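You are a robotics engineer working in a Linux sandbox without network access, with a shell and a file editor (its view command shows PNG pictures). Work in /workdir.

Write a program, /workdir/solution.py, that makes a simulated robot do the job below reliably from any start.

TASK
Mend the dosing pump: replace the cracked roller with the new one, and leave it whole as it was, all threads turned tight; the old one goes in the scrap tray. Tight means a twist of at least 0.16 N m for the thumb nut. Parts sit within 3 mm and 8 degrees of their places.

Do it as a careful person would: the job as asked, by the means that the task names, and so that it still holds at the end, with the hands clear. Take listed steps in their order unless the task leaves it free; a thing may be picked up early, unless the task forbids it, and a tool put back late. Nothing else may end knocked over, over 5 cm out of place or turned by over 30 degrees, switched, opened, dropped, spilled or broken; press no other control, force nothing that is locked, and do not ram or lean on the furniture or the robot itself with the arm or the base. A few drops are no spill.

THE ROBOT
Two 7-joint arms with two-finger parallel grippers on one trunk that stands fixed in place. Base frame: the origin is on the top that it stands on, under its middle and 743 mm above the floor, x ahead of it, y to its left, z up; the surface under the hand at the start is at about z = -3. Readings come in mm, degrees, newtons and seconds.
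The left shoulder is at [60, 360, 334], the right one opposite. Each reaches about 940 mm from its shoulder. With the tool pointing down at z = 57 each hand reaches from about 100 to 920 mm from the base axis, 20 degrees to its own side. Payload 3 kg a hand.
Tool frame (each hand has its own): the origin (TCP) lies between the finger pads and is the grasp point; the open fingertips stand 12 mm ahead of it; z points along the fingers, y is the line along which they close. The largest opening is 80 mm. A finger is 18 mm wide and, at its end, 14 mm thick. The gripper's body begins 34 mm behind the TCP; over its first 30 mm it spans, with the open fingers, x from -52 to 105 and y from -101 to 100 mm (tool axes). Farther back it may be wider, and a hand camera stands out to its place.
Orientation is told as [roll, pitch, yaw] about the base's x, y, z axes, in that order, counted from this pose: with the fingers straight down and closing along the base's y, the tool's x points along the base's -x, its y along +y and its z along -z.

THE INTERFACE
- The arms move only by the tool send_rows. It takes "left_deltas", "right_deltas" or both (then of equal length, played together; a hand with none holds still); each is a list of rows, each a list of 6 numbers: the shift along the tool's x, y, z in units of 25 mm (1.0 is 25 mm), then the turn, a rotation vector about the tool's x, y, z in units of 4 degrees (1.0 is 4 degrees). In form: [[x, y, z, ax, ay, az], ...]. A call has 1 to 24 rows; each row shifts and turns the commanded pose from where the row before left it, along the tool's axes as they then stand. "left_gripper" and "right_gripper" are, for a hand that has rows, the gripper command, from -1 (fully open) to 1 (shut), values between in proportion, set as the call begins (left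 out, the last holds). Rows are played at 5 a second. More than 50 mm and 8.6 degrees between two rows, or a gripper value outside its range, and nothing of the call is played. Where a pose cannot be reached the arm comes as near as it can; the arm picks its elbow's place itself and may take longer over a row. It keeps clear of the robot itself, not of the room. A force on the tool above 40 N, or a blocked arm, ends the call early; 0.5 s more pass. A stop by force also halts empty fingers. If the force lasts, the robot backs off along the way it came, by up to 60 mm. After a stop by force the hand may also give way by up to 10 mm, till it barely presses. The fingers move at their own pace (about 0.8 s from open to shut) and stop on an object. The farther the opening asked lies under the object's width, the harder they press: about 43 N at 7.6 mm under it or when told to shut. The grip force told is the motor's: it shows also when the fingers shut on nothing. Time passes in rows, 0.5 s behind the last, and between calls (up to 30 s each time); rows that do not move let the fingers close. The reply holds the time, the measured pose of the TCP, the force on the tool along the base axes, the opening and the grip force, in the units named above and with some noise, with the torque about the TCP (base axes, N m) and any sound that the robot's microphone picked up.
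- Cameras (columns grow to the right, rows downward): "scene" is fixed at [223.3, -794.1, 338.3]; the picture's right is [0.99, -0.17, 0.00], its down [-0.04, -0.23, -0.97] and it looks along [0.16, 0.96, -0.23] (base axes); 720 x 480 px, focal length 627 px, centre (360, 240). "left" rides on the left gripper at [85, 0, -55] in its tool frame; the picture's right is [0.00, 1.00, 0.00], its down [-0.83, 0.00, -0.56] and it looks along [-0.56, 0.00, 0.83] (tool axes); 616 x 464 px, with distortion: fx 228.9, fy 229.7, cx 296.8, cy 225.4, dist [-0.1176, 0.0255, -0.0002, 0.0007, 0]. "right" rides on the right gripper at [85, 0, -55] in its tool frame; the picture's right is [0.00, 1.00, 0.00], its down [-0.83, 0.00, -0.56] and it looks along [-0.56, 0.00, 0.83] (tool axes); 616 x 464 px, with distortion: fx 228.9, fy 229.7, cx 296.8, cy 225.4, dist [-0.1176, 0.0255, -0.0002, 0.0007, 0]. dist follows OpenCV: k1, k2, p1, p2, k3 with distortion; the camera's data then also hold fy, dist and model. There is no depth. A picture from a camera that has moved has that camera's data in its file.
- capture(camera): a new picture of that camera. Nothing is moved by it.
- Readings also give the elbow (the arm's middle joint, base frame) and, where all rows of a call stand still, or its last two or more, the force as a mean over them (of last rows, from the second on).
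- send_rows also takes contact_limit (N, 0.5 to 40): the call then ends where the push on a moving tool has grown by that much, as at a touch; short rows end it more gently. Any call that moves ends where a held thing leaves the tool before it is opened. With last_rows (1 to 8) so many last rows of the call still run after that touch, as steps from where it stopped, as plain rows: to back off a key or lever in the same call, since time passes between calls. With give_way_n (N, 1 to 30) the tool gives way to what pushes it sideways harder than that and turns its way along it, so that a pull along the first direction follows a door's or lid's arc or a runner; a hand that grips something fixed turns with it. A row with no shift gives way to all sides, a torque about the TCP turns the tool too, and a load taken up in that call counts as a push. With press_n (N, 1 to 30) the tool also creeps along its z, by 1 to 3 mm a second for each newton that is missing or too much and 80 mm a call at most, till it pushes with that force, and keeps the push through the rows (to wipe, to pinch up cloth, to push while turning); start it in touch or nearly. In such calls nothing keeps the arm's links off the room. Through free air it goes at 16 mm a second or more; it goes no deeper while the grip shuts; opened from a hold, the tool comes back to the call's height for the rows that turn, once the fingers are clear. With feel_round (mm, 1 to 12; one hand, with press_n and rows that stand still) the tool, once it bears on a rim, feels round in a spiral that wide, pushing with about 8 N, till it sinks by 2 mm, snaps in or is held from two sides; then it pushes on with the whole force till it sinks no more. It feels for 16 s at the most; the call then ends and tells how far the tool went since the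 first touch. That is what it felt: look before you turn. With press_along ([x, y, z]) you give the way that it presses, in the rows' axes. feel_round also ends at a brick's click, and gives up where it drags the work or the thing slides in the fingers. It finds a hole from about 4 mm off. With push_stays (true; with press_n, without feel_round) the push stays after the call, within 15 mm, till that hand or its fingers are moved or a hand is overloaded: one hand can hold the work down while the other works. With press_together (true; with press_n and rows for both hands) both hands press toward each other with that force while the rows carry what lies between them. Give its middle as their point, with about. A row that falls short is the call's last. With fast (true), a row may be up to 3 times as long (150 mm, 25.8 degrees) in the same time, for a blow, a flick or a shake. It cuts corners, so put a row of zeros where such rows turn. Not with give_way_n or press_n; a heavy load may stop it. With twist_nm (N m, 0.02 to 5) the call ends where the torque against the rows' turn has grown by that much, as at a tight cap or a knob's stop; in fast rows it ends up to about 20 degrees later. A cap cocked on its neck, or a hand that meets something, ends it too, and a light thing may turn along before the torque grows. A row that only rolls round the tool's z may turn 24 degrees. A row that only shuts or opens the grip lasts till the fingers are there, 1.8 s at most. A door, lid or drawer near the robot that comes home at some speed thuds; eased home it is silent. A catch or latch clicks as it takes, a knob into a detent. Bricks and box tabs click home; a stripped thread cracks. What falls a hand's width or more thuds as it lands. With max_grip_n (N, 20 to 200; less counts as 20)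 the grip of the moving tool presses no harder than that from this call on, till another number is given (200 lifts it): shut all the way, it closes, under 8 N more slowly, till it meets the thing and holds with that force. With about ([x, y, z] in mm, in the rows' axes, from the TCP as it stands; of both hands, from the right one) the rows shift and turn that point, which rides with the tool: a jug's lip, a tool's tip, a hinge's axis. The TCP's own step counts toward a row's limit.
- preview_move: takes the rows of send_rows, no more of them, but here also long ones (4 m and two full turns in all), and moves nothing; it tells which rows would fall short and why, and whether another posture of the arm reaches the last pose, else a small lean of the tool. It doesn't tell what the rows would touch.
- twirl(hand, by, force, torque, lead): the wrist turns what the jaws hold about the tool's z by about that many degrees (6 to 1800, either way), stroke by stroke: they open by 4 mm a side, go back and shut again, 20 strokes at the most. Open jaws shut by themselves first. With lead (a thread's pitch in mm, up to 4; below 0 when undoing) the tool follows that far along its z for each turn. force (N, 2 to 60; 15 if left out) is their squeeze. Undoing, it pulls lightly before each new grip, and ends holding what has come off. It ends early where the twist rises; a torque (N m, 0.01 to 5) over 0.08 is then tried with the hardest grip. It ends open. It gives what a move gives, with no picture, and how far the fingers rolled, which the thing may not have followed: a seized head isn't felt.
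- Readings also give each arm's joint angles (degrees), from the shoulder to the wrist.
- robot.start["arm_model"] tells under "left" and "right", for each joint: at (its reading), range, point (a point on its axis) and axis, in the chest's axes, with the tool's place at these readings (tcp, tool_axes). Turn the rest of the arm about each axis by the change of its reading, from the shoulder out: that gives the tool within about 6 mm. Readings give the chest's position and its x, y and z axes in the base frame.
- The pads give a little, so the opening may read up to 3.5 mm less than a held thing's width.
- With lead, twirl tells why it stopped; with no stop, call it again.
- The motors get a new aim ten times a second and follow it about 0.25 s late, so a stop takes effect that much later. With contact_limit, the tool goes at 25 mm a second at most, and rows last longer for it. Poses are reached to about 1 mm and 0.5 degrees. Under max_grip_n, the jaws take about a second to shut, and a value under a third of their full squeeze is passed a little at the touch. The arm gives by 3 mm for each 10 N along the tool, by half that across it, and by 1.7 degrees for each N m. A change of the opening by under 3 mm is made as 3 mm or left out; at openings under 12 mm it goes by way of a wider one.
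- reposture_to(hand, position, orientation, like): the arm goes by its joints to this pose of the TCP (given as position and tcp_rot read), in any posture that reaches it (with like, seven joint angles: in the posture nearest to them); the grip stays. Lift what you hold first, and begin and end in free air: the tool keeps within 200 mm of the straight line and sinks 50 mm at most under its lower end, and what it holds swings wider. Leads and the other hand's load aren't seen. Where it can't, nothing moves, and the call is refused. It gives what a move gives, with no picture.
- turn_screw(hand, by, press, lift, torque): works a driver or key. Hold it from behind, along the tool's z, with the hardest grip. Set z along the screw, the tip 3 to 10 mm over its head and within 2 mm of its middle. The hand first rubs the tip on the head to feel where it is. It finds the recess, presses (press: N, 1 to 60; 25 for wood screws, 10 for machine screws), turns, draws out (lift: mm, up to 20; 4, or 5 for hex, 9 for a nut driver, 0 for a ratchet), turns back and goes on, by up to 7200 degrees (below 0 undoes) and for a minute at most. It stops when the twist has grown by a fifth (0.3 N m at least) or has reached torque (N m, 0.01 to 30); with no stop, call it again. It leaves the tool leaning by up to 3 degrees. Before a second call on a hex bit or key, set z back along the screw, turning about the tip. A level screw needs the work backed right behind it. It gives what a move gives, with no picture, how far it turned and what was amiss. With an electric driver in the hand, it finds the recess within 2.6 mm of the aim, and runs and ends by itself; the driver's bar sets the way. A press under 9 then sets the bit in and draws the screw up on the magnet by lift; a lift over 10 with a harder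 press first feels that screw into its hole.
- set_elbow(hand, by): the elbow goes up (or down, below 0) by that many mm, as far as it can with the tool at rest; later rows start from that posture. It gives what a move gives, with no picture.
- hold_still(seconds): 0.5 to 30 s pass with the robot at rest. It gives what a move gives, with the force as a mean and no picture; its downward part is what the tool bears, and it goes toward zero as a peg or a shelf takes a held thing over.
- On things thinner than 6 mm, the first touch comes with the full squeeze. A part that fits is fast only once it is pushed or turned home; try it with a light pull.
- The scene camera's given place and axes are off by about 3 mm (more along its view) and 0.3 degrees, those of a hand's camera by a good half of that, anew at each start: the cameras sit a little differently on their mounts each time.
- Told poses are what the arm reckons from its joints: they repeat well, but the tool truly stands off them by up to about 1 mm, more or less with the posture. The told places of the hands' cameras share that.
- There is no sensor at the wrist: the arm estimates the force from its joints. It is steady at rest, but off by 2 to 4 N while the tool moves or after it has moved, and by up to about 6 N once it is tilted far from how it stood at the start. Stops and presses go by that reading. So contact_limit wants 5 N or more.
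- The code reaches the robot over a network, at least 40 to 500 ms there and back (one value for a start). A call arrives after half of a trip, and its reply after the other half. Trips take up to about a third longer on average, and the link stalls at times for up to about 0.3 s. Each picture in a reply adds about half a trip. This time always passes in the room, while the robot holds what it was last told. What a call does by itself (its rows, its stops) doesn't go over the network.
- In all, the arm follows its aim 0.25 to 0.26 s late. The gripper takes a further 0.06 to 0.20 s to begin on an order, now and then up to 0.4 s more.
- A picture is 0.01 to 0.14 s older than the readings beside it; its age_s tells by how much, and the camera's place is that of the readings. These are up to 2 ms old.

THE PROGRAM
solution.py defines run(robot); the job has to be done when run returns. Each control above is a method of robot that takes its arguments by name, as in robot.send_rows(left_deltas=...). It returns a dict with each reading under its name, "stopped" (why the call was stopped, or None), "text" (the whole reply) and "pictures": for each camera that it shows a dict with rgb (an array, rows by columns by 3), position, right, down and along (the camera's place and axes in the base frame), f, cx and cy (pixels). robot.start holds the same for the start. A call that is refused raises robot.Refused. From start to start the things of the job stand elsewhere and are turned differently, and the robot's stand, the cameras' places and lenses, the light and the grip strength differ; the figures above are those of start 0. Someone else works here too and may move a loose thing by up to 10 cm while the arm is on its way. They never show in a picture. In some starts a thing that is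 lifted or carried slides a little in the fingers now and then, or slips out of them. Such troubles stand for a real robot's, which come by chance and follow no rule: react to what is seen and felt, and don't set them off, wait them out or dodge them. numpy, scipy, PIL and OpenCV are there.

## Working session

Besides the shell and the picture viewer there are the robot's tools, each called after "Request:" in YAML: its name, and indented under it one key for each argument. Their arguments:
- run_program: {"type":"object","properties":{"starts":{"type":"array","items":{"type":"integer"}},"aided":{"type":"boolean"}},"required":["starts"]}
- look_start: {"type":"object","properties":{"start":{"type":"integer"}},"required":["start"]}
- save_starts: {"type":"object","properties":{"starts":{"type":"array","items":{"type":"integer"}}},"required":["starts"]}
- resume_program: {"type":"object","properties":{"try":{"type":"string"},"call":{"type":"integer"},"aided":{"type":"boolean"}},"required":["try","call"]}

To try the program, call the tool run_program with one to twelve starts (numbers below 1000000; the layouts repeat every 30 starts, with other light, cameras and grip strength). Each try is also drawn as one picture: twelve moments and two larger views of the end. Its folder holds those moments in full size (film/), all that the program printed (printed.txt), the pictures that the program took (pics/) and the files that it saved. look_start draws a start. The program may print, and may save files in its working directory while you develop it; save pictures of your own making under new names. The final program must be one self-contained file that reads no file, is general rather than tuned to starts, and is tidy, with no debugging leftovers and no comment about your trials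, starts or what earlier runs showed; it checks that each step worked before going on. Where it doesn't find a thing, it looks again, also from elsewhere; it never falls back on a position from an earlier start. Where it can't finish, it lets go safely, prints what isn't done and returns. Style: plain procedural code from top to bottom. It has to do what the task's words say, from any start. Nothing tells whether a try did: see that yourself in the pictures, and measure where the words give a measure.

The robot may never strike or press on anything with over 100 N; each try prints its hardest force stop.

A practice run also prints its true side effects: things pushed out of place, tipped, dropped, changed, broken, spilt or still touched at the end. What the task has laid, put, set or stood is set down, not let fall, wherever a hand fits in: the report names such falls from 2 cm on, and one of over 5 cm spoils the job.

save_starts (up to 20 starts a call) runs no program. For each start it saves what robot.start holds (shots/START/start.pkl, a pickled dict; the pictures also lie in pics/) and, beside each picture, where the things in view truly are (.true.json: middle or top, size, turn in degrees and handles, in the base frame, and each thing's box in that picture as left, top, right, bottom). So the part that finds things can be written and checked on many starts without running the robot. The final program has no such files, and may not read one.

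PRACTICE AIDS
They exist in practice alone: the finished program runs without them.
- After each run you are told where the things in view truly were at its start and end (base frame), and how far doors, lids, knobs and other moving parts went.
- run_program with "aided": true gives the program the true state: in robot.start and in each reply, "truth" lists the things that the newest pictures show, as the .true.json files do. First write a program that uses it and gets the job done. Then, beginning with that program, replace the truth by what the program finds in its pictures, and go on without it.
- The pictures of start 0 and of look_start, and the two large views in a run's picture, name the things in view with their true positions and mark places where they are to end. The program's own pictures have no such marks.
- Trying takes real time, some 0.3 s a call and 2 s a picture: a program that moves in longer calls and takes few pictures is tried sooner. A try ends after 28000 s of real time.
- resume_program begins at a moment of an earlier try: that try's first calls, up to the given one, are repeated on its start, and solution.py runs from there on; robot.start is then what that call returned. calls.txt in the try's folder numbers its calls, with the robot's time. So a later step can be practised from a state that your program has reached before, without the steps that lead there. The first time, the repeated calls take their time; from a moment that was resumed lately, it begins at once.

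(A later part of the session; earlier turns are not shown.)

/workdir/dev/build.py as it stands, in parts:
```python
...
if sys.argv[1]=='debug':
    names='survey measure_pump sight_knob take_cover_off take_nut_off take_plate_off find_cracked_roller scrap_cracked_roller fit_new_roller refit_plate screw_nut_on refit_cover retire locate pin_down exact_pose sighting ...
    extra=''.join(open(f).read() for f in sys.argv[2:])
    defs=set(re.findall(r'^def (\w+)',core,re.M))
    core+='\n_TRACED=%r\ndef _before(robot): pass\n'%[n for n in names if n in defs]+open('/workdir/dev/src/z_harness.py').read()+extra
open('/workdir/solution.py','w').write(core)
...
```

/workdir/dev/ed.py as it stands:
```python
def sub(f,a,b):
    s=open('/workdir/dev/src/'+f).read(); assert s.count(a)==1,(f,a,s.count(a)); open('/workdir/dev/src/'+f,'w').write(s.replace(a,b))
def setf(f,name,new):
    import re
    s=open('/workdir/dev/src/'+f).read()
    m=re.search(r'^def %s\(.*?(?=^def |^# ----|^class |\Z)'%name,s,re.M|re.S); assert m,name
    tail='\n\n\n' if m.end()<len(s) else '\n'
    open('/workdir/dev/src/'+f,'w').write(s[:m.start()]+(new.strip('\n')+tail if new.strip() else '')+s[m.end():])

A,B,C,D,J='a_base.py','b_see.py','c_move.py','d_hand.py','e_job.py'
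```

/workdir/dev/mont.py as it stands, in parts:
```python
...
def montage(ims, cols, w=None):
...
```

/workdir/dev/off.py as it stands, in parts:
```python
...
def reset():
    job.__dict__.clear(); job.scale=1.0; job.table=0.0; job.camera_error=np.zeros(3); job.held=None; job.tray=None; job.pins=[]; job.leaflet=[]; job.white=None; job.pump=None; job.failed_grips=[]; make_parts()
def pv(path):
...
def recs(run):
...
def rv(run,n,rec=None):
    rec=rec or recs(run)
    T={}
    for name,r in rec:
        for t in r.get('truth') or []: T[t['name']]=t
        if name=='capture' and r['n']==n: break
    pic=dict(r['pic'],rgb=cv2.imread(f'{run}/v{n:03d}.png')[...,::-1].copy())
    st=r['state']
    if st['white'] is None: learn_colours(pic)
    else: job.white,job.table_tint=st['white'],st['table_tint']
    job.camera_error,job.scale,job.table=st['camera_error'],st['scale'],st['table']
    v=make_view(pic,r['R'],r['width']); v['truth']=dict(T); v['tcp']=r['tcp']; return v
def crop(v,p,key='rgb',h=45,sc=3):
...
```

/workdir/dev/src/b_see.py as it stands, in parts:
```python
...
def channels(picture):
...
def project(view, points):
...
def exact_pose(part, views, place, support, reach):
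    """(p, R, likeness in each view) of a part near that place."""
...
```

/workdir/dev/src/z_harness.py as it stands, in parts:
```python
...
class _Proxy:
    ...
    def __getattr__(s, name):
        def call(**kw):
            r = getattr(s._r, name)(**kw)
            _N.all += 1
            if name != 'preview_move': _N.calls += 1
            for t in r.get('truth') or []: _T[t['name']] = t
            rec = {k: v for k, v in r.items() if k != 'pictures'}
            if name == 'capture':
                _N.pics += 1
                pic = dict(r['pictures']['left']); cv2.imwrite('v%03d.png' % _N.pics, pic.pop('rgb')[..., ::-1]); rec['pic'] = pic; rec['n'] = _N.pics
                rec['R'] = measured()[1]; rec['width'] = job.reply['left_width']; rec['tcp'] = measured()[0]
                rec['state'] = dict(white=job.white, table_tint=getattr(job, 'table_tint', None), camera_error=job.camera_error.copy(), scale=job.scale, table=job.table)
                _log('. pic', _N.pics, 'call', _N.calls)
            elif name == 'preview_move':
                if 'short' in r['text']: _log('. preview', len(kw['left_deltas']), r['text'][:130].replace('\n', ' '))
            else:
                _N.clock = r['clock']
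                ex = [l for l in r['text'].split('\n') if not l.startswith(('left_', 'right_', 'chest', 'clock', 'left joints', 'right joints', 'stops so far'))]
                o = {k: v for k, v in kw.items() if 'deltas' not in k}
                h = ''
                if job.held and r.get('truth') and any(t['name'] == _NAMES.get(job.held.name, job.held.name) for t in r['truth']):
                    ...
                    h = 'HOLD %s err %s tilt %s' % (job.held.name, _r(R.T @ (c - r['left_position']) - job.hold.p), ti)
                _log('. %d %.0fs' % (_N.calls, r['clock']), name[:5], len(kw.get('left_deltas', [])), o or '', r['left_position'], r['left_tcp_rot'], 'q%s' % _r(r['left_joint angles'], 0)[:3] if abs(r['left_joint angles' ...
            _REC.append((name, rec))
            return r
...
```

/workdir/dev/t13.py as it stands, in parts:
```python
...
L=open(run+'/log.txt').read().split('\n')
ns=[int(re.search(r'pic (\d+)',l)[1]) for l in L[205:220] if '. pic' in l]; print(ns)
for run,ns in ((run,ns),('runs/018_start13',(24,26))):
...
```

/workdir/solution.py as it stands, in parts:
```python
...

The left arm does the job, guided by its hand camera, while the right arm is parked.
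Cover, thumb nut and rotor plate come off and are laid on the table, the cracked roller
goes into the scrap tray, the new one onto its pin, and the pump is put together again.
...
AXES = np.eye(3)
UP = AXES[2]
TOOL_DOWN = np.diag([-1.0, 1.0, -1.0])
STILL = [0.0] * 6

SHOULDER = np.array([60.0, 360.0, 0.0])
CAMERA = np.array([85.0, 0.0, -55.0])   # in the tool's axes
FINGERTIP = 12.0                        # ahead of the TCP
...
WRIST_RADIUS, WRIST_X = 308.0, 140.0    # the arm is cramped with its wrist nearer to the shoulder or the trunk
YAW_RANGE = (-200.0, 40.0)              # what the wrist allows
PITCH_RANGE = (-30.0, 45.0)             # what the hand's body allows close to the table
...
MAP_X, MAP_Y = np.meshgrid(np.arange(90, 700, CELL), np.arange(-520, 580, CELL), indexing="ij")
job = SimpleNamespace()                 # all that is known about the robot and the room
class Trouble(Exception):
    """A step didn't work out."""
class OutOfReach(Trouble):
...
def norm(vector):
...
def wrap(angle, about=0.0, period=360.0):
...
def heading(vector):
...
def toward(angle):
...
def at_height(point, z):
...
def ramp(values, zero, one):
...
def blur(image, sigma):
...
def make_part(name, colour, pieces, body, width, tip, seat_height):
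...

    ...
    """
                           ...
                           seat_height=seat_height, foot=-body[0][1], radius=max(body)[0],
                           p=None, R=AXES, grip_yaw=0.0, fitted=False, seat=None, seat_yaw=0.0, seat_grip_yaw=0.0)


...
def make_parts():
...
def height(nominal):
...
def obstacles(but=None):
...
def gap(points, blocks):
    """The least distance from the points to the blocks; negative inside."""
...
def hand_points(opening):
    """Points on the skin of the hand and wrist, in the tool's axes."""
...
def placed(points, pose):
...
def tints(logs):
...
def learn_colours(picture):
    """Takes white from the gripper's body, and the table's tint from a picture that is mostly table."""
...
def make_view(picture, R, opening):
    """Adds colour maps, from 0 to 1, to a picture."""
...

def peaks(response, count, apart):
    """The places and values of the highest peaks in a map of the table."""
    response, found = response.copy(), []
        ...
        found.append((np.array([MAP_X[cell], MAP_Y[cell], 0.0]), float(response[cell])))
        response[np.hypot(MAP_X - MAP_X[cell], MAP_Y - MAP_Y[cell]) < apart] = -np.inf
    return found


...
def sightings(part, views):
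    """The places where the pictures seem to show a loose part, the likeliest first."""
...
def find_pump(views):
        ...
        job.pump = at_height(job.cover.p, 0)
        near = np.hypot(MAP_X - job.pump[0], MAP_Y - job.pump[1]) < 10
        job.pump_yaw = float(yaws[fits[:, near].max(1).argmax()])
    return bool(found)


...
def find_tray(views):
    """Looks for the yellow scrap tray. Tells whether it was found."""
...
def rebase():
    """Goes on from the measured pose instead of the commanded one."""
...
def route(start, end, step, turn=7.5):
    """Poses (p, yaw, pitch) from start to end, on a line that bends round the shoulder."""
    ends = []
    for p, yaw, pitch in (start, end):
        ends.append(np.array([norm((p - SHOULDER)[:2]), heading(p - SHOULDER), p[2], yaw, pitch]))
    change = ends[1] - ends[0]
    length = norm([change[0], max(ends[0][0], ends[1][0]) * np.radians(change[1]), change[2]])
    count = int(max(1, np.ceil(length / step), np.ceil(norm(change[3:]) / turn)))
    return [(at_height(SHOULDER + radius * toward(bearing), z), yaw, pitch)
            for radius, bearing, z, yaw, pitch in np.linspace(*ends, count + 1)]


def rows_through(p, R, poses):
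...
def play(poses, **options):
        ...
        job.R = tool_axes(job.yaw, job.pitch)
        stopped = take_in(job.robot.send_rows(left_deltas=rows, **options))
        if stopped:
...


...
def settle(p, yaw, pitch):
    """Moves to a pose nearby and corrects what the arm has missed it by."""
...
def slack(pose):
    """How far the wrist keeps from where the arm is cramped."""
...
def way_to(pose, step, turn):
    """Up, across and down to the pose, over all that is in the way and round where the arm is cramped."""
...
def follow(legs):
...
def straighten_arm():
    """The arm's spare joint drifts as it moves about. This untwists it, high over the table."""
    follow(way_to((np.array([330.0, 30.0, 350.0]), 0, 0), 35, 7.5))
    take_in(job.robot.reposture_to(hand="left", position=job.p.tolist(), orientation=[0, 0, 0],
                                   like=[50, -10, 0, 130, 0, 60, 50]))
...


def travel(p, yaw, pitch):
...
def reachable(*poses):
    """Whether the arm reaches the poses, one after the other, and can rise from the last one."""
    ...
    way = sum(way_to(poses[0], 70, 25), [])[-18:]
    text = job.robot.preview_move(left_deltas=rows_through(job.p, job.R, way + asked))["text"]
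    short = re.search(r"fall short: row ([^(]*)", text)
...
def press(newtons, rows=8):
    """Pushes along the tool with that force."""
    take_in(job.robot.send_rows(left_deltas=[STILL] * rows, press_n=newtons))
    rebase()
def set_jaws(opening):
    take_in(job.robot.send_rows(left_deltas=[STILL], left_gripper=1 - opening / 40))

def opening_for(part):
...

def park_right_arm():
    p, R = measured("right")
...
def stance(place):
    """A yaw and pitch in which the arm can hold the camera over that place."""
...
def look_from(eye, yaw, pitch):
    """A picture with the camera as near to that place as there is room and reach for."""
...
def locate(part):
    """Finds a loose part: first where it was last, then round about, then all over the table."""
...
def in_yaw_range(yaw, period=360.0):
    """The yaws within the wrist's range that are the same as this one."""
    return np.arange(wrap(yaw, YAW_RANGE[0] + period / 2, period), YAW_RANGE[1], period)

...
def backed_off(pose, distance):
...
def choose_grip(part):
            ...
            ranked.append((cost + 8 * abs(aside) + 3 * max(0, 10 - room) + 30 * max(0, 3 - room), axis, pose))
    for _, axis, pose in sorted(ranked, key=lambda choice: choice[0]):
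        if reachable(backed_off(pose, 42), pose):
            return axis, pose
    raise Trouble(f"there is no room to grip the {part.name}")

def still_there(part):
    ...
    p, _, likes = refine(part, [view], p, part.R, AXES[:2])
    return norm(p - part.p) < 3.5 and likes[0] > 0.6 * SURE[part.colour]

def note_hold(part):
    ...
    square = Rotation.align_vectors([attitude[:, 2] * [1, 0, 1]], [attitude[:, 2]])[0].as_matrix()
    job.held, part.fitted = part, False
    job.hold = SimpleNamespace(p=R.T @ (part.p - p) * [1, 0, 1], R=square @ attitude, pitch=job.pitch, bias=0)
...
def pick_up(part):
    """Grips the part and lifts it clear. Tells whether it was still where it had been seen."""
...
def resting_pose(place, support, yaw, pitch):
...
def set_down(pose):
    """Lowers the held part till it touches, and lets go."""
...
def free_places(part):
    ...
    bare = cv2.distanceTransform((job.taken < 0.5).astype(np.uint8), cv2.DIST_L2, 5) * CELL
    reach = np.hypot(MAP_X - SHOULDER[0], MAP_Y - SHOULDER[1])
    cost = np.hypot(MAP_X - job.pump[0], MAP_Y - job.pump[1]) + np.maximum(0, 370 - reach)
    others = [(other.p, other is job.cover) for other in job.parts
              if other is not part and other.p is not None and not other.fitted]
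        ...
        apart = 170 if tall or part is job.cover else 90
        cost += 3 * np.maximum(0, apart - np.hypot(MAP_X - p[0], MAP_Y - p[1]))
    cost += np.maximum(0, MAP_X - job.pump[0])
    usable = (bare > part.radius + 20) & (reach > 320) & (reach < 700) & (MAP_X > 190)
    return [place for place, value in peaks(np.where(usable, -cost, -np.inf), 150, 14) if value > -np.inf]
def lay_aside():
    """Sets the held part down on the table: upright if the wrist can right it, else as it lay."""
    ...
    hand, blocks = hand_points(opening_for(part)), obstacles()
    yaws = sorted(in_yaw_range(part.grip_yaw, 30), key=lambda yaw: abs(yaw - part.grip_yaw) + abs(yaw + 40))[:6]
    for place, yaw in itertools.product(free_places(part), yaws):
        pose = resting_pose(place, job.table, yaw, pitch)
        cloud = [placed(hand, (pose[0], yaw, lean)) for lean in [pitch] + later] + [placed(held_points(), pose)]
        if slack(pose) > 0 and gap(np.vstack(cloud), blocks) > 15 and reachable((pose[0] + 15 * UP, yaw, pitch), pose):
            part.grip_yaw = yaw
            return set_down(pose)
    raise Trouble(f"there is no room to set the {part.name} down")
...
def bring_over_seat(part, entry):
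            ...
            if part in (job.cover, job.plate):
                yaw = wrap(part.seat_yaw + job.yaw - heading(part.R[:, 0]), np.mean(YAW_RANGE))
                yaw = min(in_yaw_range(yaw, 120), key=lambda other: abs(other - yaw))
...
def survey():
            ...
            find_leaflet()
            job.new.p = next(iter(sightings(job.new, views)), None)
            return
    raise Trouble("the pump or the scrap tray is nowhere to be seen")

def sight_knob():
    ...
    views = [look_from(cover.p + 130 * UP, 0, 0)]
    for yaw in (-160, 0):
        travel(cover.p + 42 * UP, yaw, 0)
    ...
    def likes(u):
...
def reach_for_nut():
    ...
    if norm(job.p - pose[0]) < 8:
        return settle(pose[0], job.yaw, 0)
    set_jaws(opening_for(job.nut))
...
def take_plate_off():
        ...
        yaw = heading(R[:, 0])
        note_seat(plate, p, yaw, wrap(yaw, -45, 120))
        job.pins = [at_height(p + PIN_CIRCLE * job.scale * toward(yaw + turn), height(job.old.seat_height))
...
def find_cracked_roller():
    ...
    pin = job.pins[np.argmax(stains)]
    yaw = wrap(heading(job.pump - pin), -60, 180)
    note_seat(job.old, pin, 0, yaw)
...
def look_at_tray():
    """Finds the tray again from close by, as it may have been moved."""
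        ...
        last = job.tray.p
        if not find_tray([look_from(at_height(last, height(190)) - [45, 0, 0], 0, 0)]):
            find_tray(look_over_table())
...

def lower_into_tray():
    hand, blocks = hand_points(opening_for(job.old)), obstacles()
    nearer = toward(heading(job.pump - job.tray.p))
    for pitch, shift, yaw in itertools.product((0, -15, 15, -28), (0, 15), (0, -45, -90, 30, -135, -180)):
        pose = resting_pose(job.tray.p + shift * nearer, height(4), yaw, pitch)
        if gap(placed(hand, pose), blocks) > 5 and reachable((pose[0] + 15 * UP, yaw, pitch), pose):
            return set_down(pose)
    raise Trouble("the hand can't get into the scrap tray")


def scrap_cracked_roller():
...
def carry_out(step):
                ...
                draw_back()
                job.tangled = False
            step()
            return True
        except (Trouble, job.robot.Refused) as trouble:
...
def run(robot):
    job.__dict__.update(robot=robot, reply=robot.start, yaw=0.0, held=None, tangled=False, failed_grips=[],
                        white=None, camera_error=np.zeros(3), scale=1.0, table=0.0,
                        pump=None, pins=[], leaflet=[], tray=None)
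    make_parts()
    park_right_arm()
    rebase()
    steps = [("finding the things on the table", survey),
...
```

```bash
cd /workdir/dev; cat > /tmp/p41.py <<'EOF'
exec(open('ed.py').read())
import re
def rep(f,a,b):
    s=open('src/'+f).read(); assert a in s,(f,a); open('src/'+f,'w').write(s.replace(a,b))
sub(A,'''The left arm does the job, guided by its hand camera, while the right arm is parked.
Cover,''','''The arm that has more room at the pump does the job, guided by its hand camera. The other
one is parked, and only fetches loose parts that the first can't get at.
Cover,''')
sub(A,"SHOULDER = np.array([60.0, 360.0, 0.0])\n","SHOULDER = np.array([60.0, 360.0, 0.0])  # of the left arm; the right arm is its mirror image\n")
sub(A,"# what the wrist allows","# what the left wrist allows")
sub(A,"p=None, R=AXES, grip_yaw=0.0, fitted=False, seat=None, seat_yaw=0.0, seat_grip_yaw=0.0)","""p=None, R=AXES, grip_yaw=0.0, beyond=None,
                           fitted=False, seat=None, seat_yaw=0.0, seat_grip_yaw=0.0)""")
for f in (B,C,J):
    s=open('src/'+f).read()
    s=s.replace('job.camera_error','job.arm.camera_error').replace('job.white','job.arm.white').replace('job.table_tint','job.arm.table_tint')
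    open('src/'+f,'w').write(s)
sub(B,'''    job.arm.white = logs[410:450, 100:500].mean((0, 1))
    job.arm.white -= job.arm.white.mean()
''','''    body = logs[410:450, 100:500].mean((0, 1))
    job.arm.white = body - body.mean()
''')
sub(B,'''    table = ramp(np.linalg.norm(blur(tints(logs), 0.8) - job.arm.table_tint, axis=2) / norm(job.arm.table_tint), 0.85, 0.3)
''','''    off_tint = np.linalg.norm(blur(tints(logs), 0.8) - job.arm.table_tint, axis=2)
    table = ramp(off_tint / norm(job.arm.table_tint), 0.85, 0.3)
''')
for f in (C,D,J):
    s=open('src/'+f).read()
    s=re.sub(r'(job\.)?reply\["left_([a-z_ ]+)"\]',r'reading("\2")',s)
    s=s.replace('hand="left", ','hand=job.arm.name, ')
    s=re.sub(r'norm\(\((\w+) - SHOULDER\)\[:2\]\)',r'reach(job.arm, \1)',s)
    s=re.sub(r'heading\(([\w.]+) - SHOULDER\)',r'bearing(\1)',s)
    open('src/'+f,'w').write(s)
setf(C,'measured','''
def make_arm(name, side):
    return SimpleNamespace(name=name, side=side, shoulder=SHOULDER * [1, side, 1],
                           yaws=sorted(side * yaw for yaw in YAW_RANGE),
                           camera_error=np.zeros(3), white=None, table_tint=None)


def reach(arm, place):
    return norm((place - arm.shoulder)[:2])


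def bearing(place):
    return heading(place - job.arm.shoulder)


def reading(name):
    return job.reply[f"{job.arm.name}_{name}"]


def for_arm(**arguments):
    return {f"{job.arm.name}_{name}": value for name, value in arguments.items()}


def measured():
    R = Rotation.from_euler("xyz", reading("tcp_rot"), degrees=True).as_matrix() @ TOOL_DOWN
    return np.array(reading("position"), float), R
''')
sub(C,'wrap(yaw, reading("joint angles")[6] + bearing(job.p))','wrap(yaw, job.arm.side * reading("joint angles")[6] + bearing(job.p))')
sub(C,'''    return [(at_height(SHOULDER + radius * toward(bearing), z), yaw, pitch)
            for radius, bearing, z, yaw, pitch in''','''    return [(at_height(job.arm.shoulder + radius * toward(way), z), yaw, pitch)
            for radius, way, z, yaw, pitch in''')
sub(C,'''    ends = []
    for p, yaw, pitch in (start, end):
        ends.append(np.array([reach(job.arm, p), bearing(p), p[2], yaw, pitch]))
''','''    ends = [np.array([reach(job.arm, p), bearing(p), p[2], yaw, pitch]) for p, yaw, pitch in (start, end)]
''')
sub(C,"send_rows(left_deltas=rows, **options)","send_rows(**for_arm(deltas=rows), **options)")
sub(C,"preview_move(left_deltas=rows_through(job.p, job.R, way + asked))","preview_move(**for_arm(deltas=rows_through(job.p, job.R, way + asked)))")
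sub(C,"send_rows(left_deltas=[STILL] * rows, press_n","send_rows(**for_arm(deltas=[STILL] * rows), press_n")
sub(C,"send_rows(left_deltas=[STILL], left_gripper=1 - opening / 40)","send_rows(**for_arm(deltas=[STILL], gripper=1 - opening / 40))")
sub(C,"np.array([330.0, 30.0, 350.0])","np.array([330.0, 30.0 * job.arm.side, 350.0])")
setf(C,'park_right_arm','')
setf(C,'look','''
def capture():
    return job.robot.capture(camera=job.arm.name)["pictures"][job.arm.name]


def look():
    return make_view(capture(), measured()[1], reading("width"))


def use_arm(arm):
    """Goes on with that arm and its camera; the other arm is parked out to its side."""
    if job.arm is not arm:
        follow(way_to((np.array([350.0, 560.0 * job.arm.side, 520.0]), 0, 0), 35, 7.5))
        job.arm, job.failed_grips = arm, []
        rebase()
    if arm.white is None:
        travel(np.array([400.0, 200.0 * arm.side, 345.0]), 0, 20)
        learn_colours(capture())
''')
sub(D,"return np.arange(wrap(yaw, YAW_RANGE[0] + period / 2, period), YAW_RANGE[1], period)","""low, high = job.arm.yaws
    return np.arange(wrap(yaw, low + period / 2, period), high, period)""")
sub(D,"np.mean(YAW_RANGE)","np.mean(job.arm.yaws)")
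sub(D,'''key=lambda choice: choice[0]):
        if reachable(backed_off(pose, 42), pose):
            return axis, pose
''','''key=lambda choice: choice[0])[:30]:
        if reachable(backed_off(pose, 42), pose):
            return axis, pose
    part.beyond = job.arm
''')
sub(D,"    return norm(p - part.p) < 3.5 and likes[0]","    return norm(p - part.p) < (3.5 if job.arm is job.main else 8) and likes[0]")
sub(D,"job.held, part.fitted = part, False","job.held, part.fitted, part.beyond = part, False, None")
sub(D,'''    reach = np.hypot(MAP_X - SHOULDER[0], MAP_Y - SHOULDER[1])
    cost = np.hypot(MAP_X - job.pump[0], MAP_Y - job.pump[1]) + np.maximum(0, 370 - reach)
''','''    reaches = np.array([distances_to(arm.shoulder) for arm in (job.arm, job.main)])
    cost = distances_to(job.pump) + np.maximum(0, 370 - reaches.min(0))
''')
sub(D,"np.hypot(MAP_X - p[0], MAP_Y - p[1])","distances_to(p)")
sub(D,"(reach > 320) & (reach < 700)","(reaches.min(0) > 320) & (reaches.max(0) < 700)")
sub(B,'''def peaks(''','''def distances_to(place):
    return np.hypot(MAP_X - place[0], MAP_Y - place[1])


def peaks(''')
sub(B,"response[np.hypot(MAP_X - MAP_X[cell], MAP_Y - MAP_Y[cell]) < apart]","response[distances_to(found[-1][0]) < apart]")
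sub(B,'''        near = np.hypot(MAP_X - job.pump[0], MAP_Y - job.pump[1]) < 10
        job.pump_yaw = float(yaws[fits[:, near].max(1).argmax()])''','''        job.pump_yaw = float(yaws[fits[:, distances_to(job.pump) < 10].max(1).argmax()])''')
sub(D,'''    yaws = sorted(in_yaw_range(part.grip_yaw, 30), key=lambda yaw: abs(yaw - part.grip_yaw) + abs(yaw + 40))[:6]
''','''    yaws = sorted(in_yaw_range(part.grip_yaw, 30),
                  key=lambda yaw: abs(yaw - part.grip_yaw) + abs(yaw + 40 * job.arm.side))[:6]
''')
sub(D,"            part.grip_yaw = yaw\n","            part.grip_yaw = yaw if job.arm is job.main else 0\n")
setf(D,'fetch','''
def arm_for(part):
    """The arm that gets at the part best."""
    if part.fitted or part.p is None:
        return job.main
    return min(job.arms, key=lambda arm: (arm is part.beyond, not WRIST_RADIUS < reach(arm, part.p) < 780,
                                          arm is not job.main))


def fetch(part):
    """Ends with the part in the main arm's hand, held any way round."""
    for _ in range(5):
        use_arm(arm_for(part))
        if not part.fitted:
            locate(part)
            if norm(part.p - job.tray.p) < 130:
                look_at_tray()
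        if pick_up(part):
            if job.arm is job.main:
                return
            lay_aside()
    raise Trouble(f"the {part.name} doesn't stay where it was seen")
''')
sub(J,'''            job.new.p = next(iter(sightings(job.new, views)), None)
''','''            job.new.p = next(iter(sightings(job.new, views)), None)
            job.main = max(job.arms, key=lambda arm: min(reach(arm, job.pump), reach(arm, job.tray.p) + 90))
''')
sub(J,"for yaw in (-160, 0):","for yaw in (-160 * job.arm.side, 0):")
sub(J,"wrap(yaw, -45, 120)","wrap(yaw, -45 * job.arm.side, 120)")
sub(J,"wrap(heading(job.pump - pin), -60, 180)","wrap(heading(job.pump - pin), -60 * job.arm.side, 180)")
sub(J,"return settle(pose[0], job.yaw, 0)","return settle(pose[0], np.clip(job.yaw, *job.arm.yaws), 0)")
sub(J,'''        if not find_tray([look_from(at_height(last, height(190)) - [45, 0, 0], 0, 0)]):''','''        yaw, pitch = stance(last)
        if not find_tray([look_from(at_height(last, height(190)) - (45 - 1.5 * pitch) * toward(yaw), yaw, pitch)]):''')
setf(J,'lower_into_tray','''
def lower_into_tray():
    hand, blocks = hand_points(opening_for(job.old)), obstacles()
    yaws = sorted(in_yaw_range(0, 30), key=abs)
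    for pitch, yaw in itertools.product((0, 15, -15, 28, -28, 40), yaws):
        pose = resting_pose(job.tray.p, height(4), yaw, pitch)
        if slack(pose) > 0 and gap(placed(hand, pose), blocks) > 5 and reachable((pose[0] + 15 * UP, yaw, pitch), pose):
            return set_down(pose)
    raise Trouble("the hand can't get into the scrap tray")
''')
sub(J,'''                job.tangled = False
''','''                job.tangled = False
            use_arm(job.main)
''')
sub(J,'''    job.__dict__.update(robot=robot, reply=robot.start, yaw=0.0, held=None, tangled=False, failed_grips=[],
                        white=None, camera_error=np.zeros(3), scale=1.0, table=0.0,
                        pump=None, pins=[], leaflet=[], tray=None)
    make_parts()
    park_right_arm()
''','''    left, right = make_arm("left", 1), make_arm("right", -1)
    job.__dict__.update(robot=robot, reply=robot.start, arms=[left, right], main=left, arm=right,
                        held=None, tangled=False, failed_grips=[],
                        scale=1.0, table=0.0, pump=None, pins=[], leaflet=[], tray=None)
    make_parts()
''')
H='z_harness.py'
s=open('src/'+H).read()
s=re.sub(r"'left_([a-z_ ]+)'",r"job.arm.name + '_\1'",s)
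s=s.replace("r['pictures']['left']","r['pictures'][job.arm.name]").replace("white=job.white, table_tint=getattr(job, 'table_tint', None), camera_error=job.camera_error.copy()","arm=job.arm.name, white=job.arm.white, table_tint=job.arm.table_tint, camera_error=job.arm.camera_error.copy()").replace("job.camera_error","job.arm.camera_error")
s=s.replace("name[:5], len(","job.arm.name[0].upper(), name[:5], len(")
s=s.replace("o = {k: v for k, v in kw.items() if 'deltas' not in k}","o = {k.split('_')[-1]: round(float(v), 2) for k, v in kw.items() if np.isscalar(v) and k != 'hand'}")
open('src/'+H,'w').write(s)
s=open('off.py').read()
s=s.replace("job.camera_error=np.zeros(3); ","job.arms=[make_arm('left',1),make_arm('right',-1)]; job.arm=job.main=job.arms[0]; ").replace(" job.white=None;","")
s=s.replace("job.white","job.arm.white").replace("job.table_tint","job.arm.table_tint").replace("job.camera_error","job.arm.camera_error")
s=s.replace("    st=r['state']\n","    st=r['state']; job.arm=job.arms[st.get('arm')=='right']\n")
open('off.py','w').write(s)
sub('../build.py',"names='survey ","names='use_arm survey ")
EOF
python /tmp/p41.py; sed -i "s/names='use_arm survey /names='survey /" build.py; python build.py debug; python -m pyflakes ../solution.py 2>&1 | head; grep -n "SHOULDER\|left" src/[b-z]*.py | cut -c1-150
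```

```text
python3.13: No module named pyflakes
src/b_see.py:298:        right, left = max(bare[bare < -150], default=-330), min(bare[bare > 150], default=330)
src/b_see.py:300:        foot = at_height(place, job.table + 10) + (left + right) / 2 * toward(yaw + 90)
src/b_see.py:301:        job.leaflet = [block(foot + R @ [160, 0, -100], R, [175, (left - right) / 2, 100])]
src/c_move.py:4:    return SimpleNamespace(name=name, side=side, shoulder=SHOULDER * [1, side, 1],
src/c_move.py:46:        if "left the tool" in stopped or reading("width") < 0.6 * part.width:
src/e_job.py:121:        raise Trouble("the thumb nut has left the stud")
src/e_job.py:367:    left, right = make_arm("left", 1), make_arm("right", -1)
src/e_job.py:368:    job.__dict__.update(robot=robot, reply=robot.start, arms=[left, right], main=left, arm=right,
src/z_harness.py:37:                ex = [l for l in r['text'].split('\n') if not l.startswith(('left_', 'right_', 'chest', 'clock', 'left joints', 'r
```

Request:
run_program:
  starts: [18,19,8]
  aided: true

```text
start 18: the program ran to its end; ended at 837 s after 361 calls; force stops 0; side effects: none; picture: runs/029_start18/film.png
truly, at the start (base frame, mm): new roller middle [214.0, 258.0, 1.0], turned 30.0 degrees; pump roller middle [262.0, 117.0, 52.0], turned -83.0 degrees; pump roller middle [259.0, 148.0, 52.0], turned -83.0 degrees; rotor plate middle [247.0, 131.0, 70.0], turned -83.0 degrees; thumb nut middle [252.0, 132.0, 83.0], turned -83.0 degrees; pump cover middle [252.0, 132.0, 76.0], turned -83.0 degrees; cracked roller middle [234.0, 130.0, 52.0], turned -83.0 degrees; scrap top [283.0, -146.0, -5.0], turned -86.0 degrees; leaflet middle [475.0, 160.0, 117.0], turned -86.0 degrees
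truly, at the end (base frame, mm): new roller middle [234.0, 130.0, 52.0], turned -98.0 degrees; pump roller middle [262.0, 117.0, 52.0], turned -83.0 degrees; pump roller middle [259.0, 148.0, 52.0], turned -83.0 degrees; rotor plate middle [247.0, 131.0, 70.0], turned -83.0 degrees; thumb nut middle [252.0, 132.0, 83.0], turned 6.0 degrees; pump cover middle [252.0, 132.0, 76.0], turned -83.0 degrees; cracked roller middle [284.0, -146.0, 5.0], turned -91.0 degrees; scrap top [283.0, -146.0, -5.0], turned -86.0 degrees; leaflet middle [475.0, 160.0, 117.0], turned -86.0 degrees; scrap tray middle [283.0, -146.0, 4.0], turned -86.0 degrees
The pump is mended.
clock 836.8 cpu 15

start 19: the program ran to its end; ended at 447 s after 171 calls; force stops 0; side effects: none; picture: runs/029_start19/film.png
truly, at the start (base frame, mm): new roller middle [287.0, 298.0, 3.0], turned 80.0 degrees; pump roller middle [375.0, -1.0, 57.0], turned -83.0 degrees; pump roller middle [371.0, 31.0, 57.0], turned -83.0 degrees; rotor plate middle [359.0, 13.0, 76.0], turned -83.0 degrees; thumb nut middle [363.0, 14.0, 89.0], turned -83.0 degrees; pump cover middle [363.0, 14.0, 82.0], turned -83.0 degrees; cracked roller middle [345.0, 12.0, 57.0], turned -83.0 degrees; scrap top [396.0, -264.0, -4.0], turned -86.0 degrees; leaflet middle [613.0, -20.0, 128.0], turned -72.0 degrees; scrap tray middle [396.0, -264.0, 6.0], turned -86.0 degrees
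truly, at the end (base frame, mm): new roller middle [287.0, 298.0, 3.0], turned 80.0 degrees; pump roller middle [375.0, -1.0, 57.0], turned -83.0 degrees; pump roller middle [371.0, 31.0, 57.0], turned -83.0 degrees; rotor plate middle [374.0, 187.0, 0.0], turned -83.0 degrees; thumb nut middle [337.0, -142.0, 0.0], turned 65.0 degrees; pump cover middle [235.0, 14.0, 32.0], turned -113.0 degrees; cracked roller middle [400.0, -264.0, 7.0], turned -90.0 degrees; scrap top [396.0, -264.0, -4.0], turned -86.0 degrees
Trying again: the arm falls short of its aim.
Trying again: the arm falls short of its aim.
Trying again: the arm falls short of its aim.
Trying again: the arm falls short of its aim.
Trying again: the arm falls short of its aim.
Trying again: the arm falls short of its aim.
Not done: fitting the new roller, putting the rotor plate back, screwing the thumb nut tight, putting the cover back.
clock 446.7 cpu 7

start 8: the program ran to its end; ended at 584 s after 317 calls; force stops 0; side effects: none; picture: runs/029_start8/film.png
truly, at the start (base frame, mm): new roller middle [459.0, 396.0, 5.0], turned 101.0 degrees; pump roller middle [336.0, 95.0, 57.0], turned -92.0 degrees; pump roller middle [337.0, 126.0, 57.0], turned -92.0 degrees; rotor plate middle [323.0, 111.0, 74.0], turned -92.0 degrees; thumb nut middle [328.0, 111.0, 88.0], turned -92.0 degrees; pump cover middle [328.0, 111.0, 81.0], turned -92.0 degrees; cracked roller middle [309.0, 112.0, 57.0], turned -92.0 degrees; scrap top [317.0, -169.0, -1.0], turned -95.0 degrees; leaflet middle [567.0, 134.0, 128.0], turned -86.0 degrees; scrap tray middle [317.0, -169.0, 8.0], turned -95.0 degrees
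truly, at the end (base frame, mm): new roller middle [459.0, 396.0, 5.0], turned 101.0 degrees; pump roller middle [336.0, 95.0, 57.0], turned -92.0 degrees; pump roller middle [337.0, 126.0, 57.0], turned -92.0 degrees; rotor plate middle [355.0, 261.0, 2.0], turned -92.0 degrees; thumb nut middle [316.0, -22.0, 2.0], turned -15.0 degrees; pump cover middle [207.0, 113.0, 33.0], turned -92.0 degrees; cracked roller middle [318.0, -169.0, 9.0], turned -90.0 degrees; scrap top [317.0, -169.0, -1.0], turned -95.0 degrees; scrap tray middle [317.0, -169.0, 8.0], turned -95.0 degrees
Trying again: the cracked roller is nowhere to be seen.
Trying again: the cracked roller is nowhere to be seen.
Trying again: the cracked roller is nowhere to be seen.
Trying again: the cracked roller is nowhere to be seen.
Trying again: the cracked roller is nowhere to be seen.
Trying again: the cracked roller is nowhere to be seen.
Not done: putting the cracked roller in the scrap tray, fitting the new roller, putting the rotor plate back, screwing the thumb nut tight, putting the cover back.
clock 584.4 cpu 18
```

```bash
cd /workdir/dev; grep -n -B8 -A6 "TROUBLE" runs/029_start19/log.txt | head -34 | cut -c1-330; echo; grep -n -A45 "> set_down" runs/029_start8/log.txt | tail -46 | cut -c1-200
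```

```text
234-    . 152 430s L send_ 2  [483.7, -262.7, 129.2] [-0.1, -0.2, 0.0]  F [-2.0, 0.0, 0.0] w 32.9   
235-    . 153 431s L send_ 2  [438.1, -263.2, 129.8] [-0.1, -0.3, 0.1]  F [-0.0, 1.0, 1.0] w 32.9   
236-    . pic 27 call 154
237-    > find_tray [view] 
238-    < find_tray True 
239-> fit_new_roller @158
240-  > bring_over_seat new roller 81.00 
241-    . 155 435s L send_ 12  [437.0, -262.1, 458.2] [-0.2, -0.2, 0.0]  F [-2.0, 1.0, 1.0] w 32.9  ['left hand out of reach, approached as far as the arm can: row 11 (row 11: the arm is stretched; short by 29.0 mm and 0.0 degrees)'] 
242:    !! TROUBLE the arm falls short of its aim
243:  !! TROUBLE the arm falls short of its aim
244-> draw_back @159
245-  . 156 436s L send_ 6  [434.8, -259.5, 464.6] [-0.1, -0.2, 0.0]  F [-1.0, 2.0, 1.0] w 32.9  ['left hand out of reach, approached as far as the arm can: row 3 (row 3: the arm is stretched; short by 6.0 mm and 0.0 degrees)'] 
246-> fit_new_roller @160
247-  > bring_over_seat new roller 81.00 
248-    . 157 437s L send_ 2  [434.6, -259.0, 467.4] [-0.3, -0.3, 0.0]  F [-2.0, 2.0, -0.0] w 32.9  ['left hand out of reach, approached as far as the arm can: row 1 (row 1: the arm is stretched; short by 25.0 mm and 0.0 degrees)'] 
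249:    !! TROUBLE the arm falls short of its aim
250:  !! TROUBLE the arm falls short of its aim
251-> draw_back @161
252-  . 158 438s L send_ 6  [433.4, -257.3, 471.1] [-0.1, -0.6, 0.0]  F [-1.0, 1.0, -0.0] w 32.9  ['left hand out of reach, approached as far as the arm can: row 2 (row 2: the arm is stretched; short by 6.0 mm and 0.0 degrees)'] 
253-> fit_new_roller @162
254-  > bring_over_seat new roller 81.00 
255-    . 159 439s L send_ 2  [432.9, -256.3, 473.6] [-0.1, -0.6, 0.0]  F [-1.0, 0.0, 0.0] w 32.9  ['left hand out of reach, approached as far as the arm can: row 1 (row 1: the arm is stretched; short by 22.0 mm and 0.0 degrees)'] 
256:    !! TROUBLE the arm falls short of its aim
257:  !! TROUBLE the arm falls short of its aim
258-> draw_back @163
259-  . 160 440s L send_ 6  [432.4, -255.5, 475.1] [-0.2, -0.6, 0.0]  F [-1.0, 0.0, -0.0] w 32.9  ['left hand out of reach, approached as far as the arm can: row 1 (row 1: the arm is stretched; short by 4.0 mm and 0.0 degrees)'] 
260-> fit_new_roller @164
261-  > bring_over_seat new roller 81.00 
262-    . 161 441s L send_ 2  [431.5, -253.9, 479.2] [-0.2, -0.7, 0.0]  F [0.0, -0.0, 1.0] w 32.9  ['left hand out of reach, approached as far as the arm can: row 1 (row 1: the arm is stretched; short by 19.0 mm and 0.0 degrees)'] 
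263:    !! TROUBLE the arm falls short of its aim
264:  !! TROUBLE the arm falls short of its aim
265-> draw_back @165
266-  . 162 442s L send_ 6  [431.6, -253.7, 480.1] [-0.3, -0.7, 0.0]  F [0.0, -1.0, 1.0] w 32.9  ['left hand out of reach, approached as far as the arm can: row 1 (row 1: the arm is stretched; short by 4.0 mm and 0.0 degrees)'] 
267-> fit_new_roller @166

217:  > set_down [[319.5, -168.6, 20.9],0.00,0] 
218-    . 149 366s R send_ 4  [319.3, -169.0, 102.0] [0.0, -0.1, 0.2]  F [2.0, -0.0, 0.0] w 17.9   HOLD cracked roller err [1.0, 0.0, 0.6] tilt 0
219-    . 150 367s R send_ 3  [319.8, -168.3, 36.3] [-0.1, -0.3, 0.3]  F [1.0, -0.0, 2.0] w 17.9   HOLD cracked roller err [0.5, 0.3, -0.1] tilt 0
220-    . 151 370s R send_ 13 {'limit': 6.0} [319.6, -168.7, 20.5] [-0.1, -0.2, 0.2]  F [1.0, 0.0, 2.0] w 17.9  ["stopped in row 11 (right hand): the force on the tool changed by as much as was asked;
221-    . 152 371s R send_ 1 {'gripper': 0.21} [319.6, -168.7, 20.4] [-0.1, -0.2, 0.2]  F [1.0, -0.0, 2.0] w 32.0   
222-    . 153 373s R send_ 3  [319.8, -168.5, 45.6] [0.0, -0.2, -0.3]  F [1.0, -0.0, 1.0] w 32.0   
223-  > locate cracked roller @157
224-    > pin_down cracked roller [319.3, -168.7, 9.1] 
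225-      . 154 374s R send_ 1  [319.9, -168.9, 62.3] [0.0, -0.2, -0.3]  F [-0.0, -1.0, 2.0] w 32.0   
226-      . 155 375s R send_ 4  [359.4, -85.6, 62.1] [0.1, 16.6, 19.9] q[-5.0, 22.0, 42.0] F [1.0, 2.0, 1.0] w 32.0   
227-      . pic 24 call 156
228-      > straighten_arm 
229-        . 157 378s R send_ 9  [359.2, -85.4, 350.4] [0.2, 16.3, 19.7] q[-11.0, -23.0, 45.0] F [1.0, 0.0, 1.0] w 32.0   
230-        . 158 380s R send_ 4  [330.5, -30.9, 350.2] [0.0, 0.1, -0.1] q[-8.0, -36.0, 51.0] F [1.0, 0.0, 0.0] w 32.0   
231-        . 159 382s R repos 0  [329.9, -29.8, 350.3] [0.0, 0.2, 0.2]  F [1.0, -0.0, 2.0] w 32.0   
232-      . 160 384s R send_ 6  [403.2, -208.6, 349.9] [0.2, 16.2, 19.6]  F [2.0, 1.0, 0.0] w 32.0   
233-      . 161 386s R send_ 9  [404.2, -208.4, 61.6] [0.0, 16.3, 19.5]  F [1.0, 1.0, 1.0] w 32.0   
234-      . pic 25 call 162
235-      . 163 388s R send_ 2  [382.3, -146.6, 61.6] [-0.2, 16.2, 19.4]  F [2.0, 1.0, -0.0] w 32.0   
236-      . pic 26 call 164
237-      > exact_pose cracked roller [view,view,view] [319.3, -168.7, 9.1] -4.89 14 
238-        > refine cracked roller [view,view,view] [318.2, -167.7, 5.3] R(t90.0 y116.6) R(t0.0 y0.0) [[-0.0, 0.0, -1.0], [-0.9, -0.5, 0.0]] 
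239-        < refine [[318.6, -168.5, 4.6],R(t90.4 y-64.7),[0.40,0.39,0.15]] 
240-        > refine cracked roller [view,view,view] [319.2, -169.3, 10.1] R(t0.0 y2.2) R(t0.0 y0.0) [[1.0, 0.0, 0.0], [-0.0, 1.0, 0.0]] 
241-        < refine [[319.9, -168.0, 6.2],R(t4.1 y2.2),[0.38,0.38,0.48]] 
242-      < exact_pose [[319.9, -168.0, 6.2],R(t4.1 y2.2),[0.38,0.38,0.48]] 
243-    < pin_down False EST cracked roller [319.3, -168.7, 9.1] err [1.3, 0.3, 0.1] truetilt 0
244-    . 165 390s R send_ 5  [381.6, -147.3, 208.5] [0.0, 16.1, 19.5]  F [1.0, 1.0, 0.0] w 32.0   
245-    . 166 392s R send_ 2  [360.4, -84.7, 208.2] [-0.2, 16.2, 19.4]  F [0.0, 1.0, 2.0] w 32.0   
246-    . pic 27 call 167
247-    . 168 394s R send_ 4  [403.4, -208.5, 208.1] [0.0, 16.1, 19.4]  F [2.0, 1.0, 2.0] w 32.0   
248-    . pic 28 call 169
249-    . 170 395s R send_ 2  [381.6, -146.3, 207.9] [-0.2, 16.2, 19.4]  F [-0.0, 1.0, 1.0] w 32.0   
250-    . pic 29 call 171
251-    > sightings cracked roller [view,view,view] 
252-    < sightings [[318.7, -169.1, 0.4]] 
253-    > pin_down cracked roller [318.7, -169.1, 0.4] 
254-      . 172 397s R send_ 2  [359.0, -85.6, 208.2] [-0.2, 16.2, 19.5]  F [1.0, 0.0, -0.0] w 32.0   
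255-      . 173 399s R send_ 5  [359.8, -85.4, 53.4] [0.0, 16.2, 19.4]  F [1.0, 1.0, 0.0] w 32.0   
256-      . pic 30 call 174
257-      . 175 401s R send_ 4  [403.9, -208.2, 53.6] [0.0, 16.1, 19.4]  F [2.0, 1.0, 2.0] w 32.0   
258-      . pic 31 call 176
259-      . 177 402s R send_ 2  [381.0, -146.5, 53.2] [-0.1, 16.2, 19.5]  F [0.0, -0.0, -0.0] w 32.0   
260-      . pic 32 call 178
261-      > exact_pose cracked roller [view,view,view] [318.7, -169.1, 0.4] -4.90 14 
262-        > refine cracked roller [view,view,view] [319.3, -167.7, 5.9] R(t90.0 y63.4) R(t0.0 y0.0) [[0.0, 0.0, -1.0], [-0.9, 0.5, 0.0]] 
```

```bash
cd /workdir/dev; cat mont.py; cat > t17.py <<'EOF'
from off import *
import re
ims=[]
for run in ['runs/029_start8','runs/029_start18','runs/029_start19','runs/028_start2','runs/028_start10']:
    reset(); rec=recs(run)
    L=open(run+'/log.txt').read()
    i=L.index('> pin_down cracked roller')
    ns=[int(x) for x in re.findall(r'pic (\d+)',L[i:])[:3]]
    print(run,re.findall(r'< exact_pose.*',L[i:])[0])
    for n in ns[1:]:
        v=rv(run,n,rec); p=np.array(v['truth']['cracked roller']['centre'])
        ims+= [crop(v,p,k,h=35) for k in ('rgb','brown','yellow')]
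montage(ims,6,'m.png') if 0 else cv2.imwrite('m.png',np.vstack([np.hstack(ims[i:i+6]) for i in range(0,len(ims),6)]))
EOF
python t17.py
```

```text
import sys, cv2, numpy as np
def montage(ims, cols, w=None):
    if w: ims=[cv2.resize(i,(w,int(i.shape[0]*w/i.shape[1])),interpolation=cv2.INTER_AREA if w<i.shape[1] else cv2.INTER_CUBIC) for i in ims]
    H=max(i.shape[0] for i in ims); W=max(i.shape[1] for i in ims)
    rows=(len(ims)+cols-1)//cols
    out=np.zeros((rows*H,cols*W,3),np.uint8)
    for k,i in enumerate(ims):
        out[k//cols*H:k//cols*H+i.shape[0],k%cols*W:k%cols*W+i.shape[1]]=i
    return out
if __name__=='__main__':
    out=sys.argv[1]; cols=int(sys.argv[2]); w=int(sys.argv[3])
    cv2.imwrite(out,montage([cv2.imread(p) for p in sys.argv[4:]],cols,w))
runs/029_start8 < exact_pose [[319.9, -168.0, 6.2],R(t4.1 y2.2),[0.38,0.38,0.48]] 
runs/029_start18 < exact_pose [[284.2, -145.9, 3.9],R(t5.5 y-7.2),[0.49,0.37,0.48]] 
runs/029_start19 < exact_pose [[399.5, -262.5, 6.7],R(t6.9 y-7.1),[0.36,0.67,0.44]] 
runs/028_start2 < exact_pose [[284.7, -253.4, 8.1],R(t4.8 y5.3),[0.48,0.80,0.81]] 
runs/028_start10 < exact_pose [[384.8, -306.8, 2.8],R(t5.1 y-3.9),[0.38,0.71,0.48]] 
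```

View /workdir/dev/m.png

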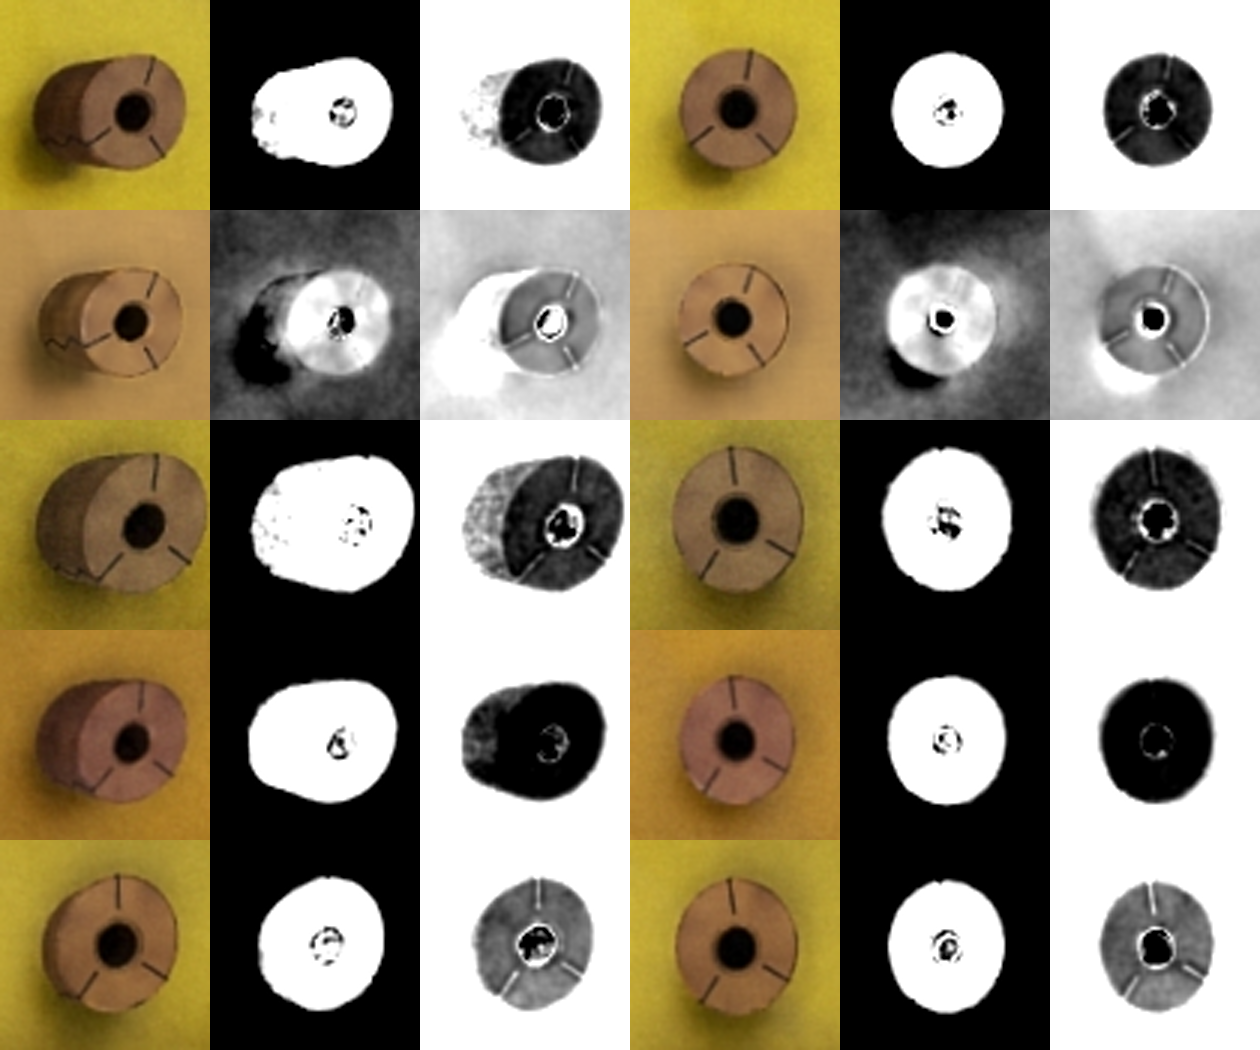

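```bash
cd /workdir/dev; cat > t18.py <<'EOF'
from off import *
import re,os
seen=set()
for run in sorted(glob.glob('runs/0*_start*'))[::-1]:
    s=run.split('start')[1]
    if s in seen or not os.path.exists(run+'/rec.pkl') or not os.path.exists(run+'/v004.png'): continue
    try:
        reset(); rec=recs(run); v=rv(run,3,rec)
    except Exception as e: continue
    seen.add(s)
    out=[]
    for n in (3,4):
        v=rv(run,n,rec); T=v['truth']
        if 'scrap' not in T: continue
        L=channels(v)-job.arm.white
        u=project(v,np.array(T['scrap']['top'])).round().astype(int)[0]
        c=np.median(L[u[1]-5:u[1]+6,u[0]-5:u[0]+6],(0,1)); out.append('tray r-g %.2f g-b %.2f'%(c[0]-c[1],c[1]-c[2]))
    print(run,out,'table r-g,g-b',np.round(-job.arm.table_tint,2))
EOF
python t18.py; python - <<'EOF'
import json,glob,numpy as np,cv2
ims=[]
for s in range(40):
    im=cv2.imread(f'/workdir/shots/{s}/pics/000_scene.png')
    ims.append(cv2.resize(im[130:480,180:660],(160,117),interpolation=cv2.INTER_AREA))
cv2.imwrite('/workdir/dev/m.png',np.vstack([np.hstack(ims[i:i+8]) for i in range(0,40,8)]))
EOF
```

```text
runs/029_start8 ['tray r-g 0.15 g-b 1.27', 'tray r-g 0.15 g-b 1.16'] table r-g,g-b [-0.15 -0.01]
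runs/029_start19 ['tray r-g 0.17 g-b 1.27', 'tray r-g 0.17 g-b 1.26'] table r-g,g-b [-0.14  0.06]
runs/029_start18 ['tray r-g 0.25 g-b 0.66', 'tray r-g 0.25 g-b 0.60'] table r-g,g-b [-0.16 -0.04]
runs/028_start7 ['tray r-g 0.18 g-b 0.77', 'tray r-g 0.20 g-b 0.91'] table r-g,g-b [-0.24  0.07]
runs/028_start2 ['tray r-g 0.21 g-b 1.25', 'tray r-g 0.23 g-b 1.55'] table r-g,g-b [-0.2   0.08]
runs/028_start10 ['tray r-g 0.14 g-b 1.41', 'tray r-g 0.14 g-b 1.56'] table r-g,g-b [-0.16 -0.02]
runs/027_start6 ['tray r-g 0.27 g-b 1.37', 'tray r-g 0.27 g-b 1.39'] table r-g,g-b [-1. -1.]
runs/025_start15 ['tray r-g 0.19 g-b 0.75', 'tray r-g 0.21 g-b 0.92'] table r-g,g-b [-0.2  -0.02]
runs/025_start12 ['tray r-g 0.28 g-b 1.10', 'tray r-g 0.31 g-b 1.47'] table r-g,g-b [-0.15 -0.04]
runs/023_start5 ['tray r-g 0.24 g-b 0.80', 'tray r-g 0.25 g-b 0.92'] table r-g,g-b [-0.22  0.07]
runs/023_start0 ['tray r-g 0.16 g-b 0.90', 'tray r-g 0.16 g-b 0.98'] table r-g,g-b [-0.16  0.03]
runs/019_start13 ['tray r-g 0.24 g-b 1.35', 'tray r-g 0.26 g-b 1.58'] table r-g,g-b [-0.19  0.1 ]
```

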